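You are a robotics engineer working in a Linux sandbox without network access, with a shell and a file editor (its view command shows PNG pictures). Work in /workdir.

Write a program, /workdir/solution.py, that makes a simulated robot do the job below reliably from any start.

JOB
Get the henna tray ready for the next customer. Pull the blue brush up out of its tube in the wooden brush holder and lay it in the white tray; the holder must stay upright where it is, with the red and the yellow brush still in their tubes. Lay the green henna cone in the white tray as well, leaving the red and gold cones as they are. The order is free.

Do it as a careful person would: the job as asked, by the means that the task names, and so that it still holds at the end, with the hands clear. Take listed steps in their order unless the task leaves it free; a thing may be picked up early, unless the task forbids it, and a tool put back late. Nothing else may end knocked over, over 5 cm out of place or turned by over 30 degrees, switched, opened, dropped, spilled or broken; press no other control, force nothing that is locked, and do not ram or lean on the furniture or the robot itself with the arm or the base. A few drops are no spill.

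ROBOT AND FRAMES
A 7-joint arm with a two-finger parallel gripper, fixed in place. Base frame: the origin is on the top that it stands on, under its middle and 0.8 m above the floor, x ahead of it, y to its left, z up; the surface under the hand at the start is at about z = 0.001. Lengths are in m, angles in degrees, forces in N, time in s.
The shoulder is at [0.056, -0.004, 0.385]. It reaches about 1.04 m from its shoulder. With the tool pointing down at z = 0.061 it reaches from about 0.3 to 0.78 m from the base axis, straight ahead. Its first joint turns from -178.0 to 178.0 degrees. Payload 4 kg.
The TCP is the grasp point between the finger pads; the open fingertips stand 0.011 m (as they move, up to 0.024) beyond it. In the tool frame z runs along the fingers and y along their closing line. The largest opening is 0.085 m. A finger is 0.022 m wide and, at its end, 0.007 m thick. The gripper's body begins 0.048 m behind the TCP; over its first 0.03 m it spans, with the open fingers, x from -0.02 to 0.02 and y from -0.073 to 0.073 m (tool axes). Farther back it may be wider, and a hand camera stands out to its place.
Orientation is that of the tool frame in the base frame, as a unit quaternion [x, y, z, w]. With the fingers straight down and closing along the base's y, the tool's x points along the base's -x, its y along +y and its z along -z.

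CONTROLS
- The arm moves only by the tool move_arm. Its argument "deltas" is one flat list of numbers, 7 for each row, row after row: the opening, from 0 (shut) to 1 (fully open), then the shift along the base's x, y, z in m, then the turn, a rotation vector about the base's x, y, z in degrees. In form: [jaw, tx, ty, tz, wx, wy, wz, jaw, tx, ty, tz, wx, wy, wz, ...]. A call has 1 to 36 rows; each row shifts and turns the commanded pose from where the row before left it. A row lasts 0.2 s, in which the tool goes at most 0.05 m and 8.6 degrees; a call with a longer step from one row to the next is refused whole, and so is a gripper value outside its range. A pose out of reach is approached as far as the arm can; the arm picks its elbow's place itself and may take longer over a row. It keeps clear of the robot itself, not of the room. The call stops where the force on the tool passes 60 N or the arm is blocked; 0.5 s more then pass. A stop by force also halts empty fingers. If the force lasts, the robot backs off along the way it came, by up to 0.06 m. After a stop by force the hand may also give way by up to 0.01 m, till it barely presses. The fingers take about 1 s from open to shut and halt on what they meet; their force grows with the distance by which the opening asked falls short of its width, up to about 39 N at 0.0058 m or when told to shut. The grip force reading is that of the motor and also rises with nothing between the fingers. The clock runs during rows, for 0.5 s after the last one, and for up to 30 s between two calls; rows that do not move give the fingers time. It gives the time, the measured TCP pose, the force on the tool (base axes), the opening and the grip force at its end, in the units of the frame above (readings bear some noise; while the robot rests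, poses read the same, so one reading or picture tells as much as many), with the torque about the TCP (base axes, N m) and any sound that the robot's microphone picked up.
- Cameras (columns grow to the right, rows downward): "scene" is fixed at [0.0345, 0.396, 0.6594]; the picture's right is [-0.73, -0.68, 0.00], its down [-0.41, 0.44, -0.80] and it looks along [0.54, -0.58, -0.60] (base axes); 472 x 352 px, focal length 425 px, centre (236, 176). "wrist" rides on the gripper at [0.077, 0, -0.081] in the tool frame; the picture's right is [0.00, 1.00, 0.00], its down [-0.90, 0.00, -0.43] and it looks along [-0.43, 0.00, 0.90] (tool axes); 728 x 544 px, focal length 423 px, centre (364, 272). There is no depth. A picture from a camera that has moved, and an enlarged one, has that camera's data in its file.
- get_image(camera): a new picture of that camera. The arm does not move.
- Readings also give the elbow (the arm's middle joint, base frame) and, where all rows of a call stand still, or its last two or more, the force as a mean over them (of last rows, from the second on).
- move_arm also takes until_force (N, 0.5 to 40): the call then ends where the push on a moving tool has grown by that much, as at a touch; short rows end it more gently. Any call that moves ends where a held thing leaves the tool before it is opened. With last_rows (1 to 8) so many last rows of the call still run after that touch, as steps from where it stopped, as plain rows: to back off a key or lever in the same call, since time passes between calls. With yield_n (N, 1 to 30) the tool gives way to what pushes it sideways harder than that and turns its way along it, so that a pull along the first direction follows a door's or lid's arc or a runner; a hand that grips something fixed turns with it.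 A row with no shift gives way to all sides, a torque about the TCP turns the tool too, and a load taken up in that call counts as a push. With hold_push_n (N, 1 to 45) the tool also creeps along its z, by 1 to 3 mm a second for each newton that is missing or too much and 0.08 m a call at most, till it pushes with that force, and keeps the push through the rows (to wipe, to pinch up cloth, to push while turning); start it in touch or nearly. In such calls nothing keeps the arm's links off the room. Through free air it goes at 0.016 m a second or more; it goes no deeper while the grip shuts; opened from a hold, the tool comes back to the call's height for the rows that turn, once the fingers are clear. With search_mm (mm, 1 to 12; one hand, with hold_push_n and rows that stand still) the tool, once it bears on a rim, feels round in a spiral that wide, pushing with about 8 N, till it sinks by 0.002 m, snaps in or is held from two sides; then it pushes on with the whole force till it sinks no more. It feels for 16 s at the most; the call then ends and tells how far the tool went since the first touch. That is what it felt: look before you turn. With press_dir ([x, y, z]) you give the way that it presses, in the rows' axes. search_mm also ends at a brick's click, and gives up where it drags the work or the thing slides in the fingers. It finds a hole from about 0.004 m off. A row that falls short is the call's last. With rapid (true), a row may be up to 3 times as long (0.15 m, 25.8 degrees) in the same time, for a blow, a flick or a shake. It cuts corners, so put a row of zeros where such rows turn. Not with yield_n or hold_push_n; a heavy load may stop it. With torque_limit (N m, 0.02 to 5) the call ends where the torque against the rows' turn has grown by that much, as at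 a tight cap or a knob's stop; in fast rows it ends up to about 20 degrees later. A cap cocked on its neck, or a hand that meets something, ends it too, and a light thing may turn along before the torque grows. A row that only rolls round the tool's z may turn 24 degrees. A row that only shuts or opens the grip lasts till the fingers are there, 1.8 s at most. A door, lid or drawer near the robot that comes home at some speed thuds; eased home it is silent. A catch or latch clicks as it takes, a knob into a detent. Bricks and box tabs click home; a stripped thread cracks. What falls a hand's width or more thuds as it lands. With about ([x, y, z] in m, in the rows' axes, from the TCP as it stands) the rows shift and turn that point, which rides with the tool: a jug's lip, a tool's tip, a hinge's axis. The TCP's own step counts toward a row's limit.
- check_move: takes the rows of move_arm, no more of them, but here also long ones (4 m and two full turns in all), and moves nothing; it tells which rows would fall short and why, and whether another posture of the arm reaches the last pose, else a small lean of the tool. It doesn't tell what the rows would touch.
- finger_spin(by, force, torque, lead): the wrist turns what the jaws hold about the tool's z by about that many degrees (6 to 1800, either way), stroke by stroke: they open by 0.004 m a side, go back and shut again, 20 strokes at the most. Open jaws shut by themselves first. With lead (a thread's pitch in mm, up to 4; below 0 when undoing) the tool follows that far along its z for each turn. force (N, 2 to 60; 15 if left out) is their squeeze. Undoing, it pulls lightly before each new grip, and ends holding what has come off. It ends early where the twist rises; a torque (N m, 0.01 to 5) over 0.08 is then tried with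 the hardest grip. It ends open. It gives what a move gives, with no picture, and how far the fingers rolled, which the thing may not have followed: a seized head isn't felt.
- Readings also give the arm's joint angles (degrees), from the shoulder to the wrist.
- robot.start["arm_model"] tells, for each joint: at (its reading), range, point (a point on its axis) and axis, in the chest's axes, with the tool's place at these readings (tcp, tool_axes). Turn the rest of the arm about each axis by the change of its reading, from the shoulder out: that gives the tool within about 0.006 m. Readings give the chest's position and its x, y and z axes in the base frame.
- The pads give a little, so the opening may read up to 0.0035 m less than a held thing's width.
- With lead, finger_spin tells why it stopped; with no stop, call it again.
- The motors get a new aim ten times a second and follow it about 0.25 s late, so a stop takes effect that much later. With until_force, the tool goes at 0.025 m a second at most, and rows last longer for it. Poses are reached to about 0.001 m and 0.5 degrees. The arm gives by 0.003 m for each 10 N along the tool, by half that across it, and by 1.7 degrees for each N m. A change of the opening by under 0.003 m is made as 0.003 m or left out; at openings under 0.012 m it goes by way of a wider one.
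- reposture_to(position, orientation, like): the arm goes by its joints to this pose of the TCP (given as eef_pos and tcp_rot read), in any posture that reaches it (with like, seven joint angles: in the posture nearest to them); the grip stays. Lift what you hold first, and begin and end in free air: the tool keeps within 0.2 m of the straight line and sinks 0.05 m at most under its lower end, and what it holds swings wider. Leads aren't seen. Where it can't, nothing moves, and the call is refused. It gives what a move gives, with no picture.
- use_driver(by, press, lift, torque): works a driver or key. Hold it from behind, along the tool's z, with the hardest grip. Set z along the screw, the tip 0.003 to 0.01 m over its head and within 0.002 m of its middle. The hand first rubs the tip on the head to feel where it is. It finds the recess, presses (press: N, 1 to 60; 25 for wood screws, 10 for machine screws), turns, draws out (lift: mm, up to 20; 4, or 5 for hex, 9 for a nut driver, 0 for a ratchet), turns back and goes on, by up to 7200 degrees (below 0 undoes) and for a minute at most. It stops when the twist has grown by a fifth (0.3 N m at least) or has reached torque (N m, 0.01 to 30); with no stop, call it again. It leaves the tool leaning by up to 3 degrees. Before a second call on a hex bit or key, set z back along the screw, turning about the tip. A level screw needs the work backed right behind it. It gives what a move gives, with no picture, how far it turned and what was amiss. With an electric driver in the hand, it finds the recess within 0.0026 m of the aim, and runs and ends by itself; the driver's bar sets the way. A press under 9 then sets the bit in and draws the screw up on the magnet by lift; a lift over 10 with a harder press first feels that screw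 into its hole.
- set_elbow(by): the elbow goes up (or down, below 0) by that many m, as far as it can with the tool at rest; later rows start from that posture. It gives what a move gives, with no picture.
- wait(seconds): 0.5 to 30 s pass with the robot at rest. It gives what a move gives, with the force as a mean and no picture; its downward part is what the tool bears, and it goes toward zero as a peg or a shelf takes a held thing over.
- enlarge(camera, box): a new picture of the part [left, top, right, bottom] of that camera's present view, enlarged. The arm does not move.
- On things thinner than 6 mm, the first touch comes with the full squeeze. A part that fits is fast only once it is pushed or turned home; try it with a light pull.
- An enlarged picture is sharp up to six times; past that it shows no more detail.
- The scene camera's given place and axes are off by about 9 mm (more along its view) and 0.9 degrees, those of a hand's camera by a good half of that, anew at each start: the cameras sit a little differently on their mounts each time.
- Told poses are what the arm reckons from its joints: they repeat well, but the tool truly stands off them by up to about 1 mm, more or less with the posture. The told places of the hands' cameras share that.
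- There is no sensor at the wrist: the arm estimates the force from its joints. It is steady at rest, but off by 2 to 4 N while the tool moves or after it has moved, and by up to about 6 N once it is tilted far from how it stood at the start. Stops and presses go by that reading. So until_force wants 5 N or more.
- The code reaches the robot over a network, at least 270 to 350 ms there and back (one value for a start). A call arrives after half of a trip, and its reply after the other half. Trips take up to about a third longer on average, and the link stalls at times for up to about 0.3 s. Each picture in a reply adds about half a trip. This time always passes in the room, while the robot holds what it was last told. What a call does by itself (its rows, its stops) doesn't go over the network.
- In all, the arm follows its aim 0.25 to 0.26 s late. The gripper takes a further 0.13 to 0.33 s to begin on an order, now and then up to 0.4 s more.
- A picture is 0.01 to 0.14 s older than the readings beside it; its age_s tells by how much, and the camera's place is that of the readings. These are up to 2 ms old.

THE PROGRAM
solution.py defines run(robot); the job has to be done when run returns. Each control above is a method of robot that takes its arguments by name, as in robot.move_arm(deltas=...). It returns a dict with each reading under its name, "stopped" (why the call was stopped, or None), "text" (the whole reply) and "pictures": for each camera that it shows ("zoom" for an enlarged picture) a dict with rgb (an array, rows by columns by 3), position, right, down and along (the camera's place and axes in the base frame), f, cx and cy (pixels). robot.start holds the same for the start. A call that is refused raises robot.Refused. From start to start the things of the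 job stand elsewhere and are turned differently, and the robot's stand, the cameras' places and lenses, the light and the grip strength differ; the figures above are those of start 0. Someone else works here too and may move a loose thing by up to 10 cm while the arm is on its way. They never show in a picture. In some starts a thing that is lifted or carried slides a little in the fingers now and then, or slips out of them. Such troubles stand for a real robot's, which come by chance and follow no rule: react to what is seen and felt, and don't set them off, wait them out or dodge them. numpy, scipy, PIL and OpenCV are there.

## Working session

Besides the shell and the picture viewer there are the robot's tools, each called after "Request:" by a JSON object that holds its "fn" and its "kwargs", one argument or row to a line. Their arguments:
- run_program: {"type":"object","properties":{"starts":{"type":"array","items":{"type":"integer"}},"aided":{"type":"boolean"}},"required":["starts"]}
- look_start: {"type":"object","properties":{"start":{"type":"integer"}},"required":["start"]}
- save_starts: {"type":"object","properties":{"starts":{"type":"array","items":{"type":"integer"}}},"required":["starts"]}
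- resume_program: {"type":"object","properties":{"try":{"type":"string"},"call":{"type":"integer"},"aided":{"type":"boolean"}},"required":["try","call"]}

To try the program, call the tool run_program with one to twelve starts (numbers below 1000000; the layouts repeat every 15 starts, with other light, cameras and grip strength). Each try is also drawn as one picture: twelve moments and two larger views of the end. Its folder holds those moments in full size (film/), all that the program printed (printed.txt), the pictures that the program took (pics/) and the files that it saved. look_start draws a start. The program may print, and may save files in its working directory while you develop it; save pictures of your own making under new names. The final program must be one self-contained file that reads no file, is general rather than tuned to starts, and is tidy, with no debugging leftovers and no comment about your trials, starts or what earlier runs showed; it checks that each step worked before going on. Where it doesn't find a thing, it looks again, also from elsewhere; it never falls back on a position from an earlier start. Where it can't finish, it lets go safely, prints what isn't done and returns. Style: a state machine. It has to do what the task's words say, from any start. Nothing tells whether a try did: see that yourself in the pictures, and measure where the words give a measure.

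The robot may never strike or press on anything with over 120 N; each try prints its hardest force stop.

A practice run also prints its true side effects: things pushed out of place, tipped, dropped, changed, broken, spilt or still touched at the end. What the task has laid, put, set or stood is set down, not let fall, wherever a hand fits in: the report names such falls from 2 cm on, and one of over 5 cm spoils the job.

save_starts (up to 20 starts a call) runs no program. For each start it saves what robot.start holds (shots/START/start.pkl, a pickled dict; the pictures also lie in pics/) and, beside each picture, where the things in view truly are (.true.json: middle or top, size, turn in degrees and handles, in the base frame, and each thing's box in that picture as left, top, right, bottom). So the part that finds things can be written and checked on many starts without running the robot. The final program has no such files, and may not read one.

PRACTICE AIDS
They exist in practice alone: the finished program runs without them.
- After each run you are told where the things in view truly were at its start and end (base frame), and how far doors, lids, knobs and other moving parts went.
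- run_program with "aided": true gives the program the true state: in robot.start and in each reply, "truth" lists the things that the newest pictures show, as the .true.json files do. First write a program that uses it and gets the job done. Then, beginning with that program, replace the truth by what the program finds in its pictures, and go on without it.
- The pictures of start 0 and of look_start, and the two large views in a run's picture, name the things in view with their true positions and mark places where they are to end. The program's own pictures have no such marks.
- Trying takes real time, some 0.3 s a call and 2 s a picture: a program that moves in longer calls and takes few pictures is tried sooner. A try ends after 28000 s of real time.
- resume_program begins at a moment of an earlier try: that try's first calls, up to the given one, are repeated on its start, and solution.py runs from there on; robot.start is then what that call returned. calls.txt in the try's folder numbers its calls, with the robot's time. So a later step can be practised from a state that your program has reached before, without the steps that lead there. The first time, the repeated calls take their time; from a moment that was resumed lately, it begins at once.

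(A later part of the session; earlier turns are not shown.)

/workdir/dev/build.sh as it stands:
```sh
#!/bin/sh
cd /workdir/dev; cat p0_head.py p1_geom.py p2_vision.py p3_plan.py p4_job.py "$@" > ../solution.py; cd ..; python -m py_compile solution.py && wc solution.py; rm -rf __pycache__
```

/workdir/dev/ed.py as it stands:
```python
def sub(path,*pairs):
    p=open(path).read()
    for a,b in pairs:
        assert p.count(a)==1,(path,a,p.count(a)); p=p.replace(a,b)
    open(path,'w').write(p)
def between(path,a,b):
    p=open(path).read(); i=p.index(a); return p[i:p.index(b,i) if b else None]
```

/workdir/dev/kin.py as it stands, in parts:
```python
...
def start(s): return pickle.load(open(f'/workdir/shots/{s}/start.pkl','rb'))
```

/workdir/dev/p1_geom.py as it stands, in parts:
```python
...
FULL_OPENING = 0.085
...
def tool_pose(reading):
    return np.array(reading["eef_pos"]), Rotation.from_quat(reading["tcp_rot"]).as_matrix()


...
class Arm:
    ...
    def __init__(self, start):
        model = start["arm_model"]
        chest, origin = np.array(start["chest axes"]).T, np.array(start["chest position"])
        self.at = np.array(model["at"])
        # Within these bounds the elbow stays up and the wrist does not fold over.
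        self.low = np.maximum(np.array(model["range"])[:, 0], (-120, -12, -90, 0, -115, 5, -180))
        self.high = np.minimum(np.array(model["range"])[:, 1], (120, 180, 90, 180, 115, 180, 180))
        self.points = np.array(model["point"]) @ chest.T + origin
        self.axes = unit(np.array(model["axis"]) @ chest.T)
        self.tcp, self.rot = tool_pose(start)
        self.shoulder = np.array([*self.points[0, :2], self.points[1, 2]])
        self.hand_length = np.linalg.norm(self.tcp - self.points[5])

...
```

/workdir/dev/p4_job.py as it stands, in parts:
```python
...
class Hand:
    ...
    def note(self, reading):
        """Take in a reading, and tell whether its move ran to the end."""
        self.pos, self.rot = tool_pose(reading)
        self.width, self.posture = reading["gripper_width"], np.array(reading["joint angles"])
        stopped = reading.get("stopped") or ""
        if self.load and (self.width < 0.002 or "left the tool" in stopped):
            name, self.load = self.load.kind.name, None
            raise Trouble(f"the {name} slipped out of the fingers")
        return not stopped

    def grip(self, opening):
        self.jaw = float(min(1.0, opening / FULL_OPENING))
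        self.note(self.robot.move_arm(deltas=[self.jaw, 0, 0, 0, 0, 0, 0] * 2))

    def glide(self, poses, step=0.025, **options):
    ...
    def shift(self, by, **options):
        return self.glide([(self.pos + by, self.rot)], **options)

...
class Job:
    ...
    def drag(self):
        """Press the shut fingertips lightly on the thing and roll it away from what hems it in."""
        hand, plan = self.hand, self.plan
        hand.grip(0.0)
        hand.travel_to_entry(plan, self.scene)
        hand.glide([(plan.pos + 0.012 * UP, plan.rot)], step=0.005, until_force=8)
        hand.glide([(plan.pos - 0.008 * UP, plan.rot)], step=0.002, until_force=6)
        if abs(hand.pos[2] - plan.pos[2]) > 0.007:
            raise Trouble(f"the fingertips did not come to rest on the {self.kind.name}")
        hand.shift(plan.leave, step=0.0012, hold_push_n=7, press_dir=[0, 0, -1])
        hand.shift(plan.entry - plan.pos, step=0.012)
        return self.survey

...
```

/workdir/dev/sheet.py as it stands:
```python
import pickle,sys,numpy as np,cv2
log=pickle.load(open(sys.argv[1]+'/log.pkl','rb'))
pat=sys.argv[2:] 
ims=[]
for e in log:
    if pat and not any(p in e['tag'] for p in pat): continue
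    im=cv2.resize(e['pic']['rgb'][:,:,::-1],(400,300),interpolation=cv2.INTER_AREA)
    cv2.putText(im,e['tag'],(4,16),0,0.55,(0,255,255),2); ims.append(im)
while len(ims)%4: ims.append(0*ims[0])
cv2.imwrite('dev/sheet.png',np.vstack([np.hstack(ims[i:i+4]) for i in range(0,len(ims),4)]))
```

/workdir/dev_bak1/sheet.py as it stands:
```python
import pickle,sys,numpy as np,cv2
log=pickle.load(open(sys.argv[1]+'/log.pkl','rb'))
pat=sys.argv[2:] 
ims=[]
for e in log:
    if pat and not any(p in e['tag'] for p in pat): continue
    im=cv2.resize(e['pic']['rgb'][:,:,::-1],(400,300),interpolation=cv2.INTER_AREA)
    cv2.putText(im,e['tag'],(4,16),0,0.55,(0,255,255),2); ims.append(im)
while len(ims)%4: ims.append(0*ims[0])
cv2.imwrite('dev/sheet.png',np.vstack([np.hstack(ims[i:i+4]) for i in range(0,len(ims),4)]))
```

```bash
cd /workdir; cut -c1-260 runs/014_start1/dev.txt | head -150
```

```text
STATE survey
   move t 53.7 [0.568, -0.1944, 0.466] F [-1.6, -2.1, -0.8] w 0.0853 0.2 [-39  19 -15  77  -7  66  26] None []
   repo t 61.1 [0.5693, -0.1947, 0.4662] F [-1.0, -1.1, 0.7] w 0.0853 0.1 [107 -44  87  78  46  79 -12] None []
  pic 0 ['pictures', 'stopped', 'taken', 'text', 'truth']
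   repo t 64.0 [0.5175, 0.0128, 0.4804] F [-2.3, -1.0, -0.3] w 0.0853 0.1 [121 -40  80  84  38  86   0] None []
  pic 1 
   repo t 73.9 [0.452, 0.211, 0.4633] F [-1.1, -0.8, 0.1] w 0.0853 0.1 [-27  34 -92  86  39  83  -7] None []
  pic 2 
  tray [  0.7753  -0.1247 116.6688] mount [ 0.0008  0.0033  0.005   0.0017 -0.0108 -0.0035]
   green cone [0.4955 0.1151 0.0133 0.4024 0.219  0.0019]
   blue brush [0.4697 0.2426 0.1804 0.4553 0.2251 0.0119]
   red brush [0.423  0.2885 0.1781 0.4082 0.2763 0.0092]
   yellow brush [0.5155 0.1958 0.1799 0.5009 0.18   0.0113]
  cpu 7.1
STATE choose
  plan [0.4822 0.1258 0.0448] cost 2.10 z [ 0.      0.1736 -0.9848] 0.044399999999999995
  cpu 4.5
STATE drag
   move t 88.2 [0.452, 0.211, 0.4632] F [-1.1, -0.7, 0.2] w 0.0 32.0 [-27  34 -92  86  39  83  -7] None []
   repo t 95.4 [0.482, 0.1262, 0.1851] F [-2.1, -1.0, -1.2] w 0.0 32.2 [ 41  40  47 109 -50  53 -26] None []
   move t 97.2 [0.4822, 0.1245, 0.1237] F [-1.1, -0.8, 1.7] w 0.0 32.2 [ 36  46  40 111 -59  46 -18] None []
   move t 100.8 [0.4817, 0.1266, 0.0573] F [-0.6, -1.2, 1.0] w 0.0 32.1 [ 32  54  34 112 -69  40  -9] None []
   move t 103.5 [0.4824, 0.1259, 0.0447] F [-0.4, 0.4, 0.1] w 0.0 32.5 [ 32  56  33 111 -70  39  -9] stopped in row 9: the force on the tool changed by as much as was asked; the commanded pose now lies on the row's line, as far along as the tool got []
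   move t 108.5 [0.4697, 0.106, 0.0366] F [-3.8, 0.6, 8.4] w 0.0 32.5 [ 29  56  31 114 -73  37  -2] None []
   move t 110.7 [0.469, 0.1048, 0.1138] F [-2.3, -1.9, -0.6] w 0.0 31.9 [ 34  46  39 114 -60  43 -14] None []
  cpu 0.2
STATE survey
   repo t 117.5 [0.4518, 0.2108, 0.4632] F [-0.9, -2.4, 0.0] w 0.0 32.1 [-27  34 -92  86  38  82  -7] None []
   move t 120.0 [0.4517, 0.211, 0.463] F [-1.0, -2.5, 0.0] w 0.0853 0.2 [-27  34 -92  86  38  82  -7] None []
  pic 3 
   repo t 122.8 [0.5168, 0.0124, 0.4798] F [-0.7, -0.6, 0.5] w 0.0853 0.0 [-55  37 -92  81  34  83   4] None []
  pic 4 
   repo t 132.5 [0.569, -0.1945, 0.4662] F [-1.5, -0.4, 0.5] w 0.0853 0.1 [107 -44  86  78  46  79 -12] None []
  pic 5 
  tray [  0.7762  -0.1232 116.8049] mount [ 0.0008  0.0033  0.005   0.0017 -0.0108 -0.0035]
   green cone [0.4954 0.1081 0.0125 0.3995 0.2095 0.0018]
   blue brush [0.4697 0.2435 0.1803 0.4554 0.2255 0.0119]
   red brush [0.4232 0.2894 0.1786 0.4084 0.2769 0.0097]
   yellow brush [0.5154 0.1978 0.1796 0.5011 0.1811 0.011 ]
  cpu 6.8
STATE choose
  plan [0.4817 0.1226 0.0445] cost 0.81 z [ 0.  0. -1.] 0.044399999999999995
  cpu 3.1
STATE drag
   move t 145.0 [0.5686, -0.1952, 0.4661] F [-1.1, -1.0, 0.5] w 0.0 33.9 [107 -44  87  78  46  80 -12] None []
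   repo t 151.4 [0.4817, 0.1223, 0.1846] F [-1.9, 0.0, 0.0] w 0.0 33.7 [ 59  56  75 107 -60  69 -22] None []
   move t 153.2 [0.4818, 0.1222, 0.1244] F [-1.3, -1.5, -0.2] w 0.0 33.8 [ 57  62  70 109 -67  64 -18] None []
   move t 156.8 [0.4816, 0.1233, 0.0554] F [-1.7, -1.1, 0.4] w 0.0 34.3 [ 54  69  63 110 -76  59 -14] None []
   move t 159.7 [0.4818, 0.1221, 0.0423] F [-0.3, -0.5, -0.1] w 0.0 33.3 [ 53  70  62 110 -78  58 -13] stopped in row 10: the force on the tool changed by as much as was asked; the commanded pose now lies on the row's line, as far along as the tool got []
   move t 164.7 [0.4696, 0.1015, 0.0421] F [-0.3, 1.0, 7.2] w 0.0 34.0 [ 52  69  61 113 -80  56  -7] None []
   move t 167.0 [0.469, 0.1018, 0.1189] F [-1.4, 0.2, -0.9] w 0.0 33.6 [ 55  60  68 113 -68  61 -13] None []
  cpu 0.2
STATE survey
   repo t 175.1 [0.452, 0.2105, 0.4629] F [-1.5, -1.8, -2.4] w 0.0 33.4 [-27  34 -92  86  38  82  -7] None []
   move t 177.5 [0.4519, 0.2106, 0.4627] F [-1.5, -1.9, -2.5] w 0.0853 0.0 [-27  34 -92  86  38  82  -7] None []
  pic 6 
   repo t 180.4 [0.517, 0.0125, 0.4804] F [-1.5, -0.1, -0.4] w 0.0853 0.0 [-55  37 -93  81  35  84   3] None []
  pic 7 
   repo t 189.8 [0.5689, -0.1951, 0.466] F [-0.1, -0.5, 1.0] w 0.0853 0.0 [107 -45  86  78  47  80 -12] None []
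  pic 8 
  tray [  0.7759  -0.1239 116.8598] mount [ 0.0008  0.0033  0.005   0.0017 -0.0108 -0.0035]
   green cone [0.4827 0.086  0.0123 0.3878 0.1884 0.0014]
   blue brush [0.4695 0.2426 0.1799 0.4549 0.2259 0.0114]
   red brush [0.4276 0.2796 0.1779 0.3945 0.3059 0.0132]
   yellow brush [0.5154 0.1968 0.1794 0.5003 0.18   0.0109]
  cpu 6.8
STATE choose
  plan [0.4692 0.1006 0.0258] cost 1.66 z [-0.  0. -1.] 0.044399999999999995
  cpu 0.9
STATE approach
   move t 199.5 [0.569, -0.1952, 0.466] F [-0.2, -0.3, 0.6] w 0.0448 0.1 [107 -45  86  78  47  80 -12] None []
   repo t 206.5 [0.4696, 0.1009, 0.176] F [-1.7, -1.3, 0.5] w 0.0448 0.0 [ 60  71  93 111 -71  86   4] None []
   move t 208.3 [0.468, 0.1003, 0.1151] F [-1.1, -0.5, -0.8] w 0.0448 0.2 [ 59  77  87 114 -79  82   6] None []
  pic 9 
   move t 211.9 [0.4673, 0.0979, 0.0667] F [-2.0, -0.7, -0.9] w 0.0448 0.2 [ 58  82  82 114 -86  80   8] None []
  pic 10 
   move t 215.4 [0.464, 0.0997, 0.0256] F [-0.2, -0.9, 0.3] w 0.0448 0.1 [ 58  86  78 114 -91  78   8] None []
  pic 11 
  cpu 1.4
STATE grasp
   move t 218.3 [0.4641, 0.0997, 0.0259] F [-0.1, -0.8, 0.9] w 0.0224 42.6 [ 58  86  78 114 -91  78   8] None []
  load s 0.020 ang -85.6 [0.4781 0.0852 0.0114 0.3833 0.1877 0.0008]
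  cpu 0.0
STATE lift
   move t 221.7 [0.4637, 0.0996, 0.0861] F [-1.2, -0.3, -2.4] w 0.0224 42.5 [ 59  79  84 115 -83  80   8] None []
  pic 12 
  load s 0.021 ang -77.6 [0.4788 0.084  0.0748 0.3859 0.1844 0.0448]
  cpu 0.3
STATE carry
  REFUSED reposture_to it found no way there; nothing moved [40.32443190791939, 58.57243696079931, 50.954321294862375, 105.00745257203754, -45.492111505228024, 51.31297096987032, -21.706142271493526]
   move t 232.1 [0.4657, 0.1338, 0.1917] F [-0.9, 0.7, -1.1] w 0.0224 43.3 [ 40  60  64  89 -54  94 159] None []
   move t 233.6 [0.4937, 0.1092, 0.1949] F [-2.0, -0.1, -0.2] w 0.0224 43.2 [ 36  61  61  81 -50  95 153] None []
   repo t 240.3 [0.5439, 0.0585, 0.1749] F [-2.4, 0.2, -0.7] w 0.0224 42.9 [-20  70 -63  66  43  93  85] None []
   repo t 241.9 [0.6099, 0.0045, 0.1484] F [-2.1, 1.5, 0.2] w 0.0224 43.2 [-22  74 -65  58  54  92  89] None []
  REFUSED reposture_to it found no way there; nothing moved [8.602958722524672, 70.3403529637122, 29.94896445048437, 73.41535790361225, -24.873823506922577, 28.501970140173107, -42.22910402767946]
   move t 246.9 [0.6078, -0.0173, 0.1982] F [-1.4, 1.1, -1.0] w 0.022 42.9 [-16  81 -87  50  81 117 176] None ['out of reach, approached as far as the arm can']
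   move t 254.9 [0.7019, -0.0432, 0.086] F [-1.5, -1.4, -1.1] w 0.0192 43.0 [-24  70 -47  66  53  59  28] None []
   move t 256.0 [0.7111, -0.0529, 0.0909] F [-1.9, 0.9, -2.0] w 0.0192 43.1 [-24  69 -45  67  54  56  23] None []
   move t 259.6 [0.7032, -0.057, 0.1151] F [-2.2, -1.1, -0.8] w 0.0192 42.4 [-25  75 -58  55  57  75  96] None []
  pic 13 
  TROUBLE the tray's sides are not where they were seen before
  plan [ 0.7024 -0.0576  0.0315] cost 0.40 z [-0.0117  0.0247 -0.9996] 0.044399999999999995
  load s 0.021 ang -75.6 [ 0.693  -0.0377  0.105   0.7537 -0.158   0.0669]
  cpu 1.7
STATE back_off
   move t 262.1 [0.7033, -0.0568, 0.1654] F [-0.7, 0.5, -0.6] w 0.0192 43.0 [-24  71 -59  53  54  79  98] None []
  load s 0.021 ang -75.6 [ 0.6931 -0.0375  0.1553  0.7538 -0.1578  0.1172]
  cpu 0.0
STATE survey
  REFUSED reposture_to it found no way there; nothing moved [6.665187089767171, 30.389302794202322, 40.74178967918062, 83.60318434843978, -19.917661589998332, 73.70306410419619, -144.16213548096758]
   move t 268.3 [0.686, -0.0842, 0.2246] F [-0.4, -0.4, -0.5] w 0.0192 42.2 [-20  80 -92  44  93 111 175] None ['out of reach, approached as far as the arm can']
   move t 276.3 [0.6324, -0.0176, 0.2813] F [-0.7, 0.2, -0.2] w 0.0192 42.4 [-18  60 -48  45  33  99  20] None []
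   move t 283.2 [0.5997, -0.1757, 0.4006] F [-2.0, -1.2, -1.3] w 0.0188 42.0 [-33  31 -28  71  18  71 -74] None []
  pic 14 
  REFUSED reposture_to it found no way there; nothing moved [29.520217075459353, 17.429666686206406, 33.016230340796675, 96.65640315413043, -5.166546772528413, 72.54126459278966, -140.4649113897192]
   move t 292.4 [0.604, -0.0543, 0.4934] F [-0.6, 0.1, -0.2] w 0.0188 43.4 [-35  46 -69  43  30 104  72] None []
   move t 295.8 [0.5174, 0.011, 0.4807] F [-1.7, -1.6, -0.2] w 0.0181 43.2 [-51  23 -67  80  13  76  22] None []
  pic 15 
   repo t 299.4 [0.4519, 0.211, 0.4627] F [-0.8, -1.9, -2.3] w 0.0181 42.8 [-27  34 -92  86  38  82  -7] None []
  pic 16 
  tray [  0.7566  -0.1402 125.5798] mount [ 0.0008  0.0033  0.005   0.0017 -0.0108 -0.0035]
   blue brush [0.4708 0.243  0.1802 0.457  0.227  0.0116]
   red brush [0.4294 0.2798 0.1777 0.3962 0.3066 0.0131]
   yellow brush [0.5169 0.1973 0.1802 0.5019 0.1813 0.0116]
  load s 0.021 ang -75.6 [0.4652 0.2302 0.4572 0.3957 0.1269 0.3931]
  cpu 5.8
STATE carry
   repo t 313.4 [0.4126, 0.0832, 0.4802] F [-1.4, 0.2, -0.3] w 0.0181 42.7 [  44   30   65   71  -25  116 -133] None []
  REFUSED reposture_to it found no way there; nothing moved [-29.457090090739896, 37.46962808881129, -28.989555586703933, 92.7855857330802, -3.530862215022327, 59.90701311001497, 3.7564198397549697]
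   move t 316.0 [0.4334, 0.078, 0.4893] F [-1.2, 0.7, 1.2] w 0.0181 42.6 [  20   28   31   63  -20  117 -175] None ['out of reach, approached as far as the arm can']
   move t 323.0 [0.3713, 0.0335, 0.3564] F [-0.5, -1.4, -1.7] w 0.0181 42.8 [ -5  10   5 108 -16  72 -36] None []
   repo t 328.3 [0.4397, 0.0331, 0.2934] F [-0.9, -0.3, -0.3] w 0.0 34.4 [-39  24 -54 111  20  52  49] the held thing left the tool; the commanded pose is now the measured one []
  TROUBLE the green cone slipped out of the fingers
  plan [ 0.6832 -0.0988  0.0321] cost 0.65 z [-0.0557  0.0794 -0.9953] 0.044399999999999995
  cpu 1.6
STATE back_off
   move t 330.2 [0.439, 0.0334, 0.3442] F [-1.1, -1.3, -1.1] w 0.0 33.6 [-43  20 -58 105  15  60  53] None []
  cpu 0.0
STATE survey
   repo t 334.2 [0.4519, 0.2109, 0.4633] F [-1.7, -1.0, -0.1] w 0.0 33.5 [-27  34 -92  86  38  82  -7] None []
   move t 336.8 [0.4518, 0.2106, 0.4632] F [-0.8, 0.0, -0.6] w 0.0853 0.1 [-27  34 -92  86  38  82  -7] None []
  pic 17 
   repo t 339.6 [0.5166, 0.0126, 0.4807] F [-0.9, 0.1, -1.9] w 0.0853 0.1 [-55  37 -93  81  35  84   3] None []
  pic 18 
   repo t 349.0 [0.5692, -0.1942, 0.4655] F [-0.8, -0.7, -0.6] w 0.0853 0.0 [107 -45  86  78  47  80 -12] None []
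  pic 19 
  tray [  0.7554  -0.1397 125.5415] mount [ 0.0008  0.0033  0.005   0.0017 -0.0108 -0.0035]
   green cone [ 0.465   0.1017  0.012   0.4319 -0.0339  0.0019]
   blue brush [0.4697 0.2426 0.1803 0.4562 0.222  0.0121]
   red brush [0.4278 0.2792 0.1774 0.3948 0.3072 0.013 ]
```

View /workdir/runs/014_start1/film.png

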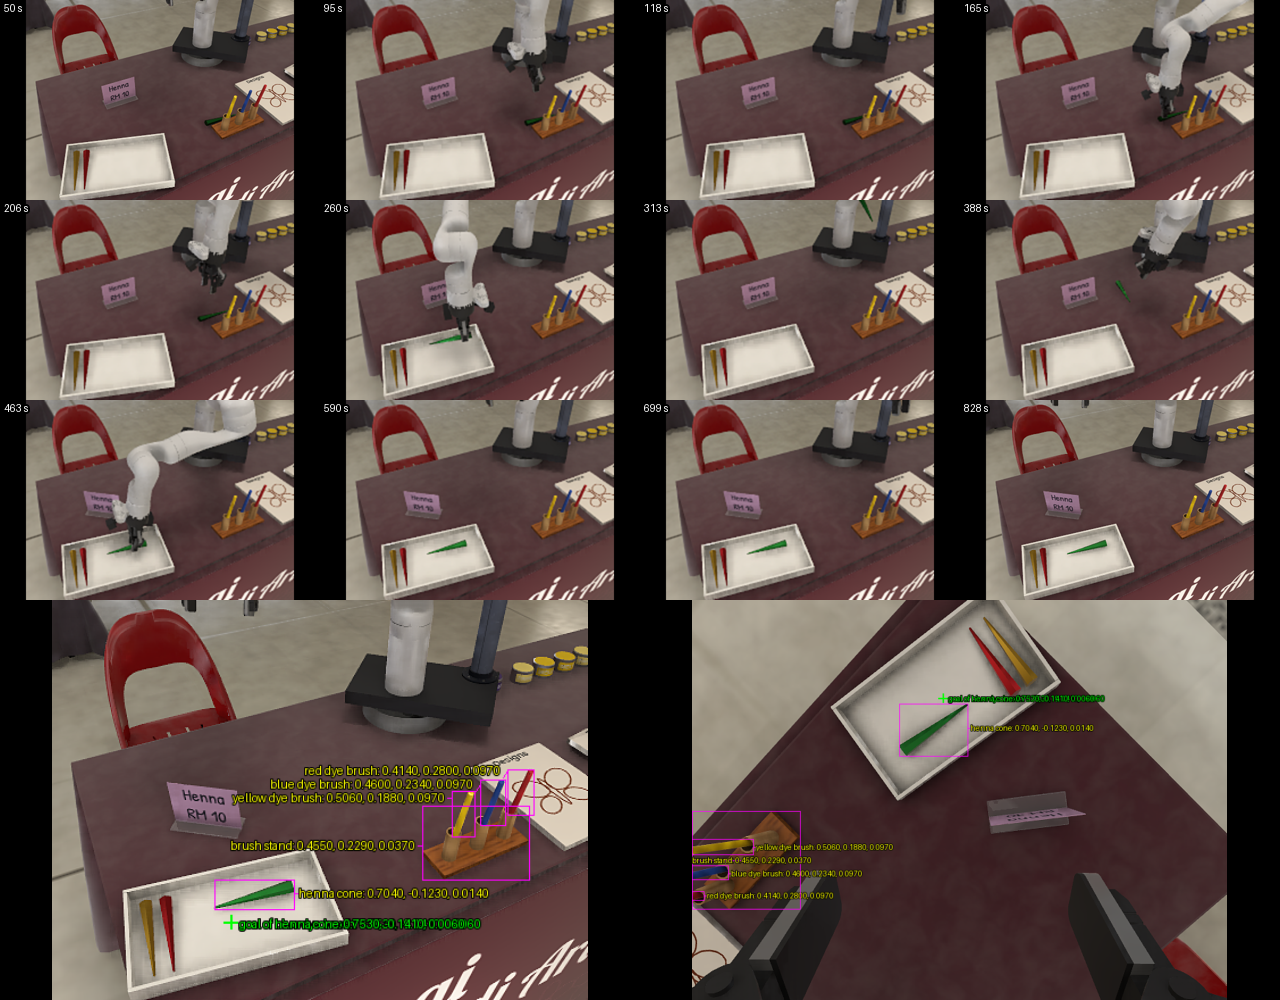

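```bash
cd /workdir; python - <<'EOF'
import pickle,numpy as np
from scipy.spatial.transform import Rotation
np.set_printoptions(precision=5,suppress=True,linewidth=170)
for i in (0,1,7):
    s=pickle.load(open(f'shots/{i}/start.pkl','rb'))
    m=s['arm_model']; print(sorted(m)); print(m['at'],s['joint angles'])
    chest,origin=np.array(s['chest axes']).T,np.array(s['chest position'])
    print(chest@m['tcp']+origin,s['eef_pos'])
    print(chest@np.array(m['tool_axes']).T); print(Rotation.from_quat(s['tcp_rot']).as_matrix())
EOF
cat runs/012_start1/printed.txt | head
```

```text
['at', 'axis', 'point', 'range', 'slides', 'tcp', 'tool_axes']
[-49.16, 29.17, 4.32, 95.2, -2.54, 55.74, -125.58] [-49.2, 29.2, 4.3, 95.2, -2.5, 55.7, -125.6]
[ 0.34697 -0.36603  0.2652 ] [0.347, -0.3659, 0.2654]
[[-1.     -0.001  -0.0001]
 [-0.001   1.     -0.    ]
 [ 0.0001  0.     -1.    ]]
[[-1.    -0.002  0.   ]
 [-0.002  1.     0.   ]
 [-0.     0.    -1.   ]]
['at', 'axis', 'point', 'range', 'slides', 'tcp', 'tool_axes']
[8.1, 30.68, 43.24, 84.09, -21.27, 73.59, -142.63] [8.1, 30.7, 43.2, 84.1, -21.3, 73.6, -142.6]
[ 0.52113 -0.1535   0.3444 ] [0.5211, -0.1534, 0.3442]
[[-1.     -0.0046  0.0002]
 [-0.0046  1.     -0.002 ]
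 [-0.0002 -0.002  -1.    ]]
[[-0.99998 -0.006    0.00001]
 [-0.006    0.99998 -0.002  ]
 [ 0.00001 -0.002   -1.     ]]
['at', 'axis', 'point', 'range', 'slides', 'tcp', 'tool_axes']
[17.02, 35.3, 51.16, 88.67, -28.63, 69.93, -141.01] [17.0, 35.3, 51.2, 88.7, -28.6, 69.9, -141.0]
[ 0.5311 -0.1155  0.3051] [0.5312, -0.1155, 0.3051]
[[-1.     -0.0002  0.    ]
 [-0.0002  1.      0.0001]
 [ 0.      0.0001 -1.    ]]
[[-1.  0.  0.]
 [ 0.  1.  0.]
 [ 0.  0. -1.]]
2.0684586945264107 [0.48101111 0.12479227 0.04209443] [[0.5, -0.85, -0.15], [-0.87, -0.49, -0.09], [0.0, 0.17, -0.98]] [-0.015      -0.02598076  0.        ]
[([0.448, 0.165, 0.01], -138.0, 0)] [0.4811 0.124  0.1218]
False
[([0.448, 0.165, 0.01], -138.0, 0)] [0.4808 0.1256 0.0447]
[-3.8, 1.6, 7.4] None
[([0.448, 0.165, 0.01], -138.0, 0)] [0.4809 0.1257 0.0446]
[-1.5, 2.8, 7.2] None
[([0.446, 0.16, 0.01], -137.0, 8)] [0.4784 0.1206 0.0448]
[-2.9, 0.9, 6.9] None
[([0.443, 0.155, 0.01], -136.0, 32)] [0.4732 0.1132 0.0452]
```

```bash
cd /workdir; python - <<'EOF'
exec(open('dev/ed.py').read())
sub('dev/p1_geom.py',("        self.tcp, self.rot = tool_pose(start)\n        self.shoulder",
"        self.tcp, self.rot = chest @ model[\"tcp\"] + origin, Rotation.from_matrix(chest @ np.transpose(model[\"tool_axes\"])).as_matrix()\n        self.shoulder".replace("        self.tcp, self.rot = chest @ model[\"tcp\"] + origin, Rotation","        self.tcp = chest @ model[\"tcp\"] + origin\n        self.rot = Rotation")))
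P='dev/p4_job.py'
sub(P,
("        return not stopped\n","        return not stopped and \"out of reach\" not in reading.get(\"text\", \"\")\n"),
('''    def grip(self, opening):
        self.jaw = float(min(1.0, opening / FULL_OPENING))
        self.note(self.robot.move_arm(deltas=[self.jaw, 0, 0, 0, 0, 0, 0] * 2))
''','''    def stay(self, rows, **options):
        self.note(self.robot.move_arm(deltas=[self.jaw, 0, 0, 0, 0, 0, 0] * rows, **options))

    def grip(self, opening):
        self.jaw = float(min(1.0, opening / FULL_OPENING))
        self.stay(2)
'''),
('''        hand.shift(plan.leave, step=0.0012, hold_push_n=7, press_dir=[0, 0, -1])
''','''        press = {"hold_push_n": 7, "press_dir": [0, 0, -1]}
        hand.stay(6, **press)
        hand.shift(plan.leave, step=0.0012, **press)
'''))
EOF
dev/build.sh p5_dev.py; grep -rh "reach" runs/00*/dev.txt runs/010*/dev.txt | head -5 | cut -c1-250; grep -c "REFUSED" runs/009*/dev.txt runs/010*/dev.txt
```

```text
 1454  8672 71547 solution.py
runs/009_start15/dev.txt:0
runs/009_start19/dev.txt:0
runs/010_start0/dev.txt:0
runs/010_start1/dev.txt:0
runs/010_start11/dev.txt:0
runs/010_start2/dev.txt:0
runs/010_start5/dev.txt:0
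runs/010_start7/dev.txt:0
```

Request:
{"fn": "resume_program", "kwargs": {
  "try": "010_start1",
  "call": 20,
  "aided": true
}}

```text
start 1: the program ran to its end; ended at 434 s after 155 calls; force stops 0; side effects: none; picture: runs/015_start1/film.png
truly, at the start (base frame, m): blue dye brush middle [0.46, 0.234, 0.097], turned -45.0 degrees; henna cone tray top [0.774, -0.125, 0.006], turned 117.0 degrees; henna cone middle [0.465, 0.115, 0.01], turned -139.0 degrees; red dye brush middle [0.414, 0.28, 0.097], turned -45.0 degrees; yellow dye brush middle [0.506, 0.188, 0.097], turned -45.0 degrees; brush stand middle [0.455, 0.229, 0.037], turned -45.0 degrees; price stand middle [0.462, -0.259, 0.05], turned 135.0 degrees; henna cone tray middle [0.774, -0.125, 0.015], turned 117.0 degrees; henna cone middle [0.822, -0.217, 0.016], turned 116.0 degrees
truly, at the end (base frame, m): blue dye brush middle [0.774, -0.077, 0.011], turned -157.0 degrees; henna cone tray top [0.774, -0.125, 0.006], turned 117.0 degrees; henna cone middle [0.713, -0.091, 0.016], turned -153.0 degrees; red dye brush middle [0.414, 0.28, 0.097], turned -45.0 degrees; yellow dye brush middle [0.506, 0.188, 0.097], turned -45.0 degrees; brush stand middle [0.455, 0.229, 0.037], turned -45.0 degrees
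approach: the hand stopped short of the green cone
approach: the hand stopped short of the green cone
approach: the hand stopped short of the green cone
approach: the hand stopped short of the green cone
approach: the hand stopped short of the green cone
Done: the green cone and the blue brush lie in the tray.
```

```bash
cd /workdir; cut -c1-200 runs/015_start1/dev.txt | grep -v "pic\|cpu\|red b\|yellow b" | head -150; python dev/sheet.py runs/015_start1 approach
```

```text
STATE survey
   move t 53.7 [0.568, -0.1944, 0.466] F [-1.5, -2.2, -0.9] w 0.0853 0.2 [-39  19 -15  77  -7  66  26] None []
   repo t 54.8 [0.569, -0.1948, 0.4664] F [-2.0, -1.6, -0.9] w 0.0853 0.1 [-38  20 -15  76  -7  67  26] None []
   repo t 57.2 [0.5169, 0.0135, 0.4802] F [-1.0, 0.3, -0.5] w 0.0853 0.1 [-21  12 -19  82  -8  75  39] None []
   repo t 60.3 [0.4522, 0.2114, 0.4635] F [0.0, -0.7, -0.8] w 0.0853 0.1 [ 13  10 -16  87  -1  71  27] None []
  tray [  0.7737  -0.1274 116.7125] mount [ 0.0012  0.0033  0.0055  0.0024 -0.0089 -0.0002]
   green cone [0.4949 0.1117 0.0124 0.4017 0.2156 0.0015]
   blue brush [0.4688 0.2404 0.1796 0.4548 0.2212 0.0112]
STATE choose
  plan [0.4882 0.1192 0.0258] cost 5.46 z [-0.  0. -1.] 0.044399999999999995
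STATE approach
   move t 70.6 [0.4525, 0.2111, 0.4633] F [0.1, -0.6, -0.7] w 0.0448 0.0 [ 12  10 -16  87  -1  71  28] None []
   repo t 75.1 [0.4882, 0.1194, 0.1763] F [-1.7, -1.0, 0.2] w 0.0448 0.0 [ -2  38 -25 104  23  42  96] None []
   move t 77.0 [0.4884, 0.1203, 0.1154] F [-0.3, -1.2, 0.4] w 0.0448 0.1 [  2  45 -21 106  27  34  92] None []
   move t 80.5 [0.4888, 0.1232, 0.0665] F [0.4, -0.5, -0.3] w 0.0448 0.0 [  5  50 -17 107  30  27  89] None []
   move t 84.0 [0.4892, 0.1241, 0.035] F [-1.2, 0.3, 0.1] w 0.0448 0.2 [  5  54 -15 106  32  23  88] stopped in row 9: the force on the tool changed by as much as was asked; the commanded pose now lie
  TROUBLE the hand stopped short of the green cone
STATE back_off
   move t 86.5 [0.4881, 0.1243, 0.1241] F [-0.6, -1.3, 0.4] w 0.0448 0.0 [  1  44 -23 106  28  35  92] None []
STATE survey
   repo t 90.8 [0.452, 0.2107, 0.4639] F [-1.6, -0.3, -0.5] w 0.0448 0.0 [ 13  10 -16  87  -1  71  28] None []
   move t 92.7 [0.452, 0.2105, 0.4638] F [-1.5, -0.4, -0.3] w 0.0848 0.0 [ 13  10 -16  87  -1  71  28] None []
   repo t 95.7 [0.5167, 0.0133, 0.4805] F [-1.8, 0.3, 0.9] w 0.0848 0.1 [-20  12 -17  82  -8  75  39] None []
   repo t 98.1 [0.5693, -0.1954, 0.466] F [-1.2, -0.7, -1.6] w 0.0848 0.1 [-39  20 -16  76  -7  66  26] None []
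  tray [  0.7735  -0.1261 116.7451] mount [ 0.0012  0.0033  0.0055  0.0024 -0.0089 -0.0002]
   green cone [0.4954 0.1121 0.0121 0.4022 0.216  0.0016]
   blue brush [0.4691 0.2413 0.1795 0.4544 0.2223 0.0112]
STATE choose
  plan [0.4887 0.1195 0.0258] cost 5.72 z [-0.  0. -1.] 0.044399999999999995
STATE approach
   move t 108.0 [0.5689, -0.1947, 0.4658] F [-0.8, -0.7, -1.2] w 0.0448 0.1 [-39  20 -16  76  -7  66  26] None []
   repo t 112.6 [0.4885, 0.12, 0.1762] F [0.7, -1.8, -1.0] w 0.0448 0.1 [ -1  38 -25 104  23  42  96] None []
   move t 114.5 [0.4887, 0.1188, 0.1151] F [-2.1, -2.2, 2.0] w 0.0448 0.0 [  2  45 -20 106  26  34  93] None []
   move t 118.0 [0.4892, 0.124, 0.0662] F [-0.7, -0.9, -0.4] w 0.0448 0.0 [  5  51 -17 106  28  27  90] None []
   move t 121.5 [0.4893, 0.1246, 0.0347] F [0.0, -0.7, 0.8] w 0.0448 0.1 [  6  54 -14 106  30  23  89] stopped in row 9: the force on the tool changed by as much as was asked; the commanded pose now l
  TROUBLE the hand stopped short of the green cone
STATE back_off
   move t 124.0 [0.4893, 0.1247, 0.1245] F [-1.3, 0.4, -0.9] w 0.0448 0.0 [  2  44 -22 106  26  35  92] None []
STATE survey
   repo t 128.4 [0.4522, 0.2109, 0.464] F [-0.8, -1.5, 0.0] w 0.0448 0.1 [ 12  10 -16  87   0  71  28] None []
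   move t 130.2 [0.4524, 0.2108, 0.4637] F [-0.5, -1.6, -0.3] w 0.0848 0.0 [ 12  10 -16  87   0  71  27] None []
   repo t 133.2 [0.5171, 0.0128, 0.4809] F [-0.2, -0.2, 0.8] w 0.0848 0.1 [-20  12 -18  82  -8  75  39] None []
   repo t 136.2 [0.5684, -0.1939, 0.4662] F [0.3, -0.3, -0.1] w 0.0848 0.0 [-38  20 -15  76  -7  66  26] None []
  tray [  0.7736  -0.1261 116.7425] mount [ 0.0012  0.0033  0.0055  0.0024 -0.0089 -0.0002]
   green cone [0.4951 0.1123 0.0122 0.402  0.2163 0.0015]
   blue brush [0.4689 0.241  0.1796 0.4541 0.2234 0.0111]
STATE choose
  plan [0.4884 0.1197 0.0258] cost 5.63 z [-0.  0. -1.] 0.044399999999999995
STATE approach
   move t 146.6 [0.5689, -0.195, 0.4664] F [0.8, -0.3, 0.2] w 0.0448 0.0 [-38  20 -15  76  -7  67  26] None []
   repo t 151.1 [0.4883, 0.1196, 0.176] F [-0.4, -0.8, 0.1] w 0.0448 0.0 [ -2  38 -25 104  23  42  95] None []
   move t 152.9 [0.4883, 0.12, 0.1158] F [-0.3, -0.9, 0.1] w 0.0448 0.1 [  2  45 -20 106  26  34  93] None []
   move t 156.5 [0.4887, 0.1237, 0.0656] F [-1.6, -0.9, 1.8] w 0.0448 0.0 [  5  51 -16 106  29  28  90] None []
   move t 159.8 [0.4884, 0.1251, 0.0346] F [-2.1, -0.8, 1.2] w 0.0448 0.1 [  7  54 -14 106  30  23  88] stopped in row 8: the force on the tool changed by as much as was asked; the commanded pose now 
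  TROUBLE the hand stopped short of the green cone
STATE back_off
   move t 162.2 [0.488, 0.1242, 0.1244] F [-1.7, -1.4, -0.5] w 0.0448 0.0 [  2  44 -21 106  26  35  92] None []
STATE survey
   repo t 166.5 [0.452, 0.211, 0.4635] F [-1.9, -0.4, -2.3] w 0.0448 0.1 [ 13  10 -16  87   0  71  27] None []
   move t 168.5 [0.4521, 0.2109, 0.4632] F [-2.0, -0.4, -2.3] w 0.0848 0.1 [ 13  10 -16  87   0  71  27] None []
   repo t 171.6 [0.5172, 0.0125, 0.48] F [-2.3, -0.8, 0.4] w 0.0848 0.1 [-21  12 -18  82  -8  75  39] None []
   repo t 174.6 [0.5689, -0.1944, 0.4657] F [0.1, 0.2, 0.7] w 0.0848 0.0 [-38  20 -16  76  -7  66  26] None []
  tray [  0.7734  -0.1265 116.7445] mount [ 0.0012  0.0033  0.0055  0.0024 -0.0089 -0.0002]
   green cone [0.4953 0.1113 0.0121 0.4022 0.2153 0.0015]
   blue brush [0.4688 0.2406 0.1797 0.4541 0.2223 0.0113]
STATE choose
  plan [0.4887 0.1187 0.0258] cost 5.02 z [-0.  0. -1.] 0.044399999999999995
STATE approach
   move t 184.5 [0.5689, -0.1944, 0.4658] F [0.4, 0.1, 0.6] w 0.0448 0.0 [-38  20 -16  76  -7  66  26] None []
   repo t 189.2 [0.4884, 0.1188, 0.1753] F [0.0, 0.1, 0.7] w 0.0448 0.2 [ -2  39 -25 104  23  42  96] None []
   move t 190.8 [0.4894, 0.1191, 0.1163] F [-0.8, -0.1, 1.1] w 0.0448 0.0 [  1  45 -21 106  27  34  92] None []
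   move t 194.5 [0.4892, 0.1237, 0.0661] F [-1.1, 0.0, -0.3] w 0.0448 0.2 [  4  51 -17 106  28  28  91] None []
   move t 198.1 [0.4902, 0.1253, 0.0347] F [-1.9, -0.5, 2.1] w 0.0448 0.1 [  7  54 -14 106  30  23  89] stopped in row 9: the force on the tool changed by as much as was asked; the commanded pose now 
  TROUBLE the hand stopped short of the green cone
STATE back_off
   move t 200.5 [0.4885, 0.1249, 0.1239] F [0.2, 0.1, -1.6] w 0.0448 0.2 [  2  44 -21 106  26  34  92] None []
STATE survey
   repo t 204.9 [0.4517, 0.2108, 0.464] F [-0.6, -0.8, 0.1] w 0.0448 0.1 [ 12  10 -16  87   0  71  27] None []
   move t 206.9 [0.4517, 0.2109, 0.4636] F [-0.8, -0.7, -0.1] w 0.0848 0.0 [ 12  10 -16  87   0  71  27] None []
   repo t 209.8 [0.5167, 0.013, 0.4804] F [0.3, -1.0, -1.1] w 0.0848 0.0 [-20  12 -18  82  -8  75  39] None []
   repo t 212.2 [0.5693, -0.196, 0.4658] F [-0.7, -0.7, 0.5] w 0.0848 0.1 [-39  20 -16  76  -7  67  26] None []
  tray [  0.7736  -0.1259 116.7845] mount [ 0.0012  0.0033  0.0055  0.0024 -0.0089 -0.0002]
   green cone [0.4946 0.113  0.0122 0.4012 0.2167 0.0013]
   blue brush [0.4689 0.241  0.1801 0.4545 0.2204 0.012 ]
STATE choose
  plan [0.4879 0.1204 0.0258] cost 6.16 z [-0.  0. -1.] 0.044399999999999995
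STATE approach
   move t 222.1 [0.5691, -0.1948, 0.4657] F [-0.6, -0.6, -0.5] w 0.0448 0.0 [-39  20 -16  76  -7  66  26] None []
   repo t 226.7 [0.4882, 0.121, 0.1759] F [-0.4, -1.3, -1.4] w 0.0448 0.1 [ -1  38 -24 104  22  42  96] None []
   move t 228.6 [0.4872, 0.1204, 0.1155] F [-0.3, -0.8, 0.2] w 0.0448 0.0 [  2  45 -20 106  26  34  93] None []
   move t 232.2 [0.4892, 0.1237, 0.0666] F [-1.4, -0.4, -0.7] w 0.0448 0.1 [  5  50 -17 106  29  28  90] None []
   move t 235.7 [0.4889, 0.1251, 0.0348] F [0.9, -3.1, 2.3] w 0.0448 0.1 [  7  54 -14 106  30  24  88] stopped in row 9: the force on the tool changed by as much as was asked; the commanded pose now l
  TROUBLE the hand stopped short of the green cone
STATE back_off
   move t 238.1 [0.4885, 0.1243, 0.1248] F [-1.1, -0.3, 1.0] w 0.0448 0.2 [  2  44 -21 106  27  35  92] None []
STATE survey
   repo t 242.4 [0.4521, 0.211, 0.4629] F [-0.2, -1.3, 0.2] w 0.0448 0.1 [ 13  10 -16  87   0  71  27] None []
   move t 244.4 [0.4521, 0.2107, 0.4627] F [-0.3, -1.4, 0.6] w 0.0848 0.0 [ 12  10 -16  87  -1  71  28] None []
   repo t 247.4 [0.5175, 0.0125, 0.4802] F [-1.7, -0.7, 0.3] w 0.0848 0.0 [-20  12 -16  82  -8  75  40] None []
   repo t 250.4 [0.5687, -0.1943, 0.4658] F [-0.5, -1.2, -1.1] w 0.0848 0.1 [-38  20 -15  76  -7  67  26] None []
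  tray [  0.774   -0.1246 116.7902] mount [ 0.0012  0.0033  0.0055  0.0024 -0.0089 -0.0002]
   green cone [0.4946 0.1144 0.0127 0.4011 0.218  0.0018]
   blue brush [0.4687 0.2424 0.1801 0.4542 0.2241 0.0117]
STATE choose
  plan [0.4812 0.1292 0.0446] cost 1.79 z [ 0.  0. -1.] 0.044399999999999995
STATE drag
   move t 263.5 [0.5688, -0.1954, 0.4658] F [-0.4, -0.7, -1.8] w 0.0 31.9 [-38  20 -15  76  -7  67  26] None []
   repo t 270.8 [0.4816, 0.129, 0.1843] F [-0.4, -1.6, -0.2] w 0.0 31.4 [-17  48 -55 104  48  55 151] None []
   move t 272.4 [0.4808, 0.1291, 0.125] F [-0.8, -0.3, -1.3] w 0.0 31.4 [-14  53 -49 106  54  48 146] None []
   move t 276.1 [0.4804, 0.1298, 0.0565] F [-1.1, -1.1, -0.8] w 0.0 31.2 [ -9  59 -42 107  63  40 139] None []
   move t 278.5 [0.4817, 0.1288, 0.0447] F [-0.7, -0.3, -1.6] w 0.0 31.2 [ -9  61 -41 107  65  39 138] stopped in row 8: the force on the tool changed by as much as was asked; the commanded pose now l
   move t 280.5 [0.4821, 0.1289, 0.0446] F [-1.2, -0.9, 5.1] w 0.0 31.7 [ -9  60 -40 107  65  38 138] None []
   move t 285.5 [0.4641, 0.1181, 0.0446] F [1.3, 2.9, 7.3] w 0.0 31.5 [-10  59 -39 112  68  35 134] None []
   move t 287.8 [0.46, 0.116, 0.1202] F [-1.6, -1.9, -1.6] w 0.0 31.0 [-15  51 -48 111  56  44 144] None []
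STATE survey
   repo t 289.3 [0.4607, 0.1161, 0.1608] F [-1.8, -1.2, -0.3] w 0.0 31.3 [-17  48 -52 110  51  49 148] None []
   repo t 296.4 [0.4517, 0.2103, 0.4637] F [-2.5, -0.1, -2.0] w 0.0 31.6 [ 10  10 -19  87   0  71  27] None []
   move t 298.8 [0.4517, 0.2103, 0.4636] F [-2.3, 0.0, -2.0] w 0.0853 0.1 [ 10  10 -19  87   0  71  27] None []
   repo t 301.8 [0.517, 0.0125, 0.4802] F [-0.8, -0.6, -0.5] w 0.0853 0.1 [-21  12 -18  82  -8  75  39] None []
   repo t 304.9 [0.5687, -0.1946, 0.4663] F [1.0, -0.7, -0.9] w 0.0853 0.0 [-38  20 -15  76  -7  66  26] None []
  tray [  0.774   -0.126  116.7223] mount [ 0.0012  0.0033  0.0055  0.0024 -0.0089 -0.0002]
   green cone [0.4796 0.1021 0.0122 0.3804 0.2004 0.0016]
   blue brush [0.4691 0.2413 0.1795 0.4547 0.2227 0.0111]
STATE choose
  plan [0.4725 0.1092 0.0258] cost 4.88 z [-0.  0. -1.] 0.044399999999999995
STATE approach
   move t 315.4 [0.5693, -0.1951, 0.4661] F [0.1, -0.5, -0.8] w 0.0448 0.2 [-38  20 -15  76  -7  66  26] None []
   repo t 319.7 [0.472, 0.1091, 0.1752] F [-1.2, -0.9, 0.1] w 0.0448 0.1 [ 31  35  24 109 -21  40 -40] None []
   move t 321.3 [0.4727, 0.1089, 0.1159] F [-0.7, -1.3, -0.6] w 0.0448 0.0 [ 28  42  19 111 -26  31 -36] None []
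   move t 324.8 [0.4727, 0.1116, 0.0659] F [-0.9, -1.5, 1.2] w 0.0448 0.0 [ 25  48  15 111 -29  24 -33] None []
   move t 328.2 [0.4714, 0.112, 0.0254] F [0.2, -0.6, 0.7] w 0.0448 0.2 [ 24  54  12 111 -30  18 -32] None []
STATE grasp
   move t 331.0 [0.4723, 0.1122, 0.0258] F [-0.3, -0.5, 0.6] w 0.0237 42.5 [ 24  54  12 110 -30  20 -32] None []
  load s 0.009 ang -85.6 [0.479  0.1054 0.0116 0.3794 0.2031 0.0005]
STATE lift
   move t 334.4 [0.4717, 0.1126, 0.0854] F [-0.8, 0.1, -2.2] w 0.0237 43.0 [ 28  46  18 111 -27  27 -35] None []
  load s 0.009 ang -85.6 [0.4784 0.1058 0.0712 0.3788 0.2035 0.06  ]
STATE carry
   repo t 337.8 [0.4623, 0.0296, 0.1068] F [-1.7, -0.9, -2.5] w 0.0237 42.7 [ 14  41  14 117 -21  23 -33] None []
   repo t 339.2 [0.5086, -0.0262, 0.1175] F [0.9, -0.2, -0.5] w 0.0237 42.6 [  8  42  14 109 -17  28 -35] None []
   repo t 341.0 [0.5946, -0.0779, 0.1217] F [-1.5, 1.3, -0.7] w 0.0237 42.6 [  3  48  14  92 -11  36 -43] None []
   repo t 343.7 [0.7403, -0.1406, 0.1158] F [-2.0, -0.8, -0.7] w 0.0237 42.7 [ -2  66  19  52 -11  59 -49] None []
   move t 344.8 [0.7414, -0.1399, 0.1172] F [-2.5, -0.7, -0.9] w 0.0237 43.6 [ -1  66  19  52 -11  58 -50] None []
  plan [ 0.741  -0.1404  0.0321] cost 0.46 z [ 0.0751 -0.1487 -0.986 ] 0.044399999999999995
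  load s 0.009 ang -85.6 [ 0.7466 -0.1505  0.1048  0.6862 -0.029   0.0704]
STATE lower
   move t 350.6 [0.7411, -0.1407, 0.0321] F [-1.5, -0.5, 0.0] w 0.0237 42.7 [ -2  73  18  51 -12  52 -50] None []
  load s 0.010 ang -95.6 [ 0.7465 -0.1515  0.018   0.6834 -0.0268  0.0084]
STATE release
   move t 353.0 [0.7412, -0.1408, 0.032] F [-1.5, -0.7, 0.2] w 0.0377 0.1 [ -2  73  18  51 -12  52 -50] None []
```

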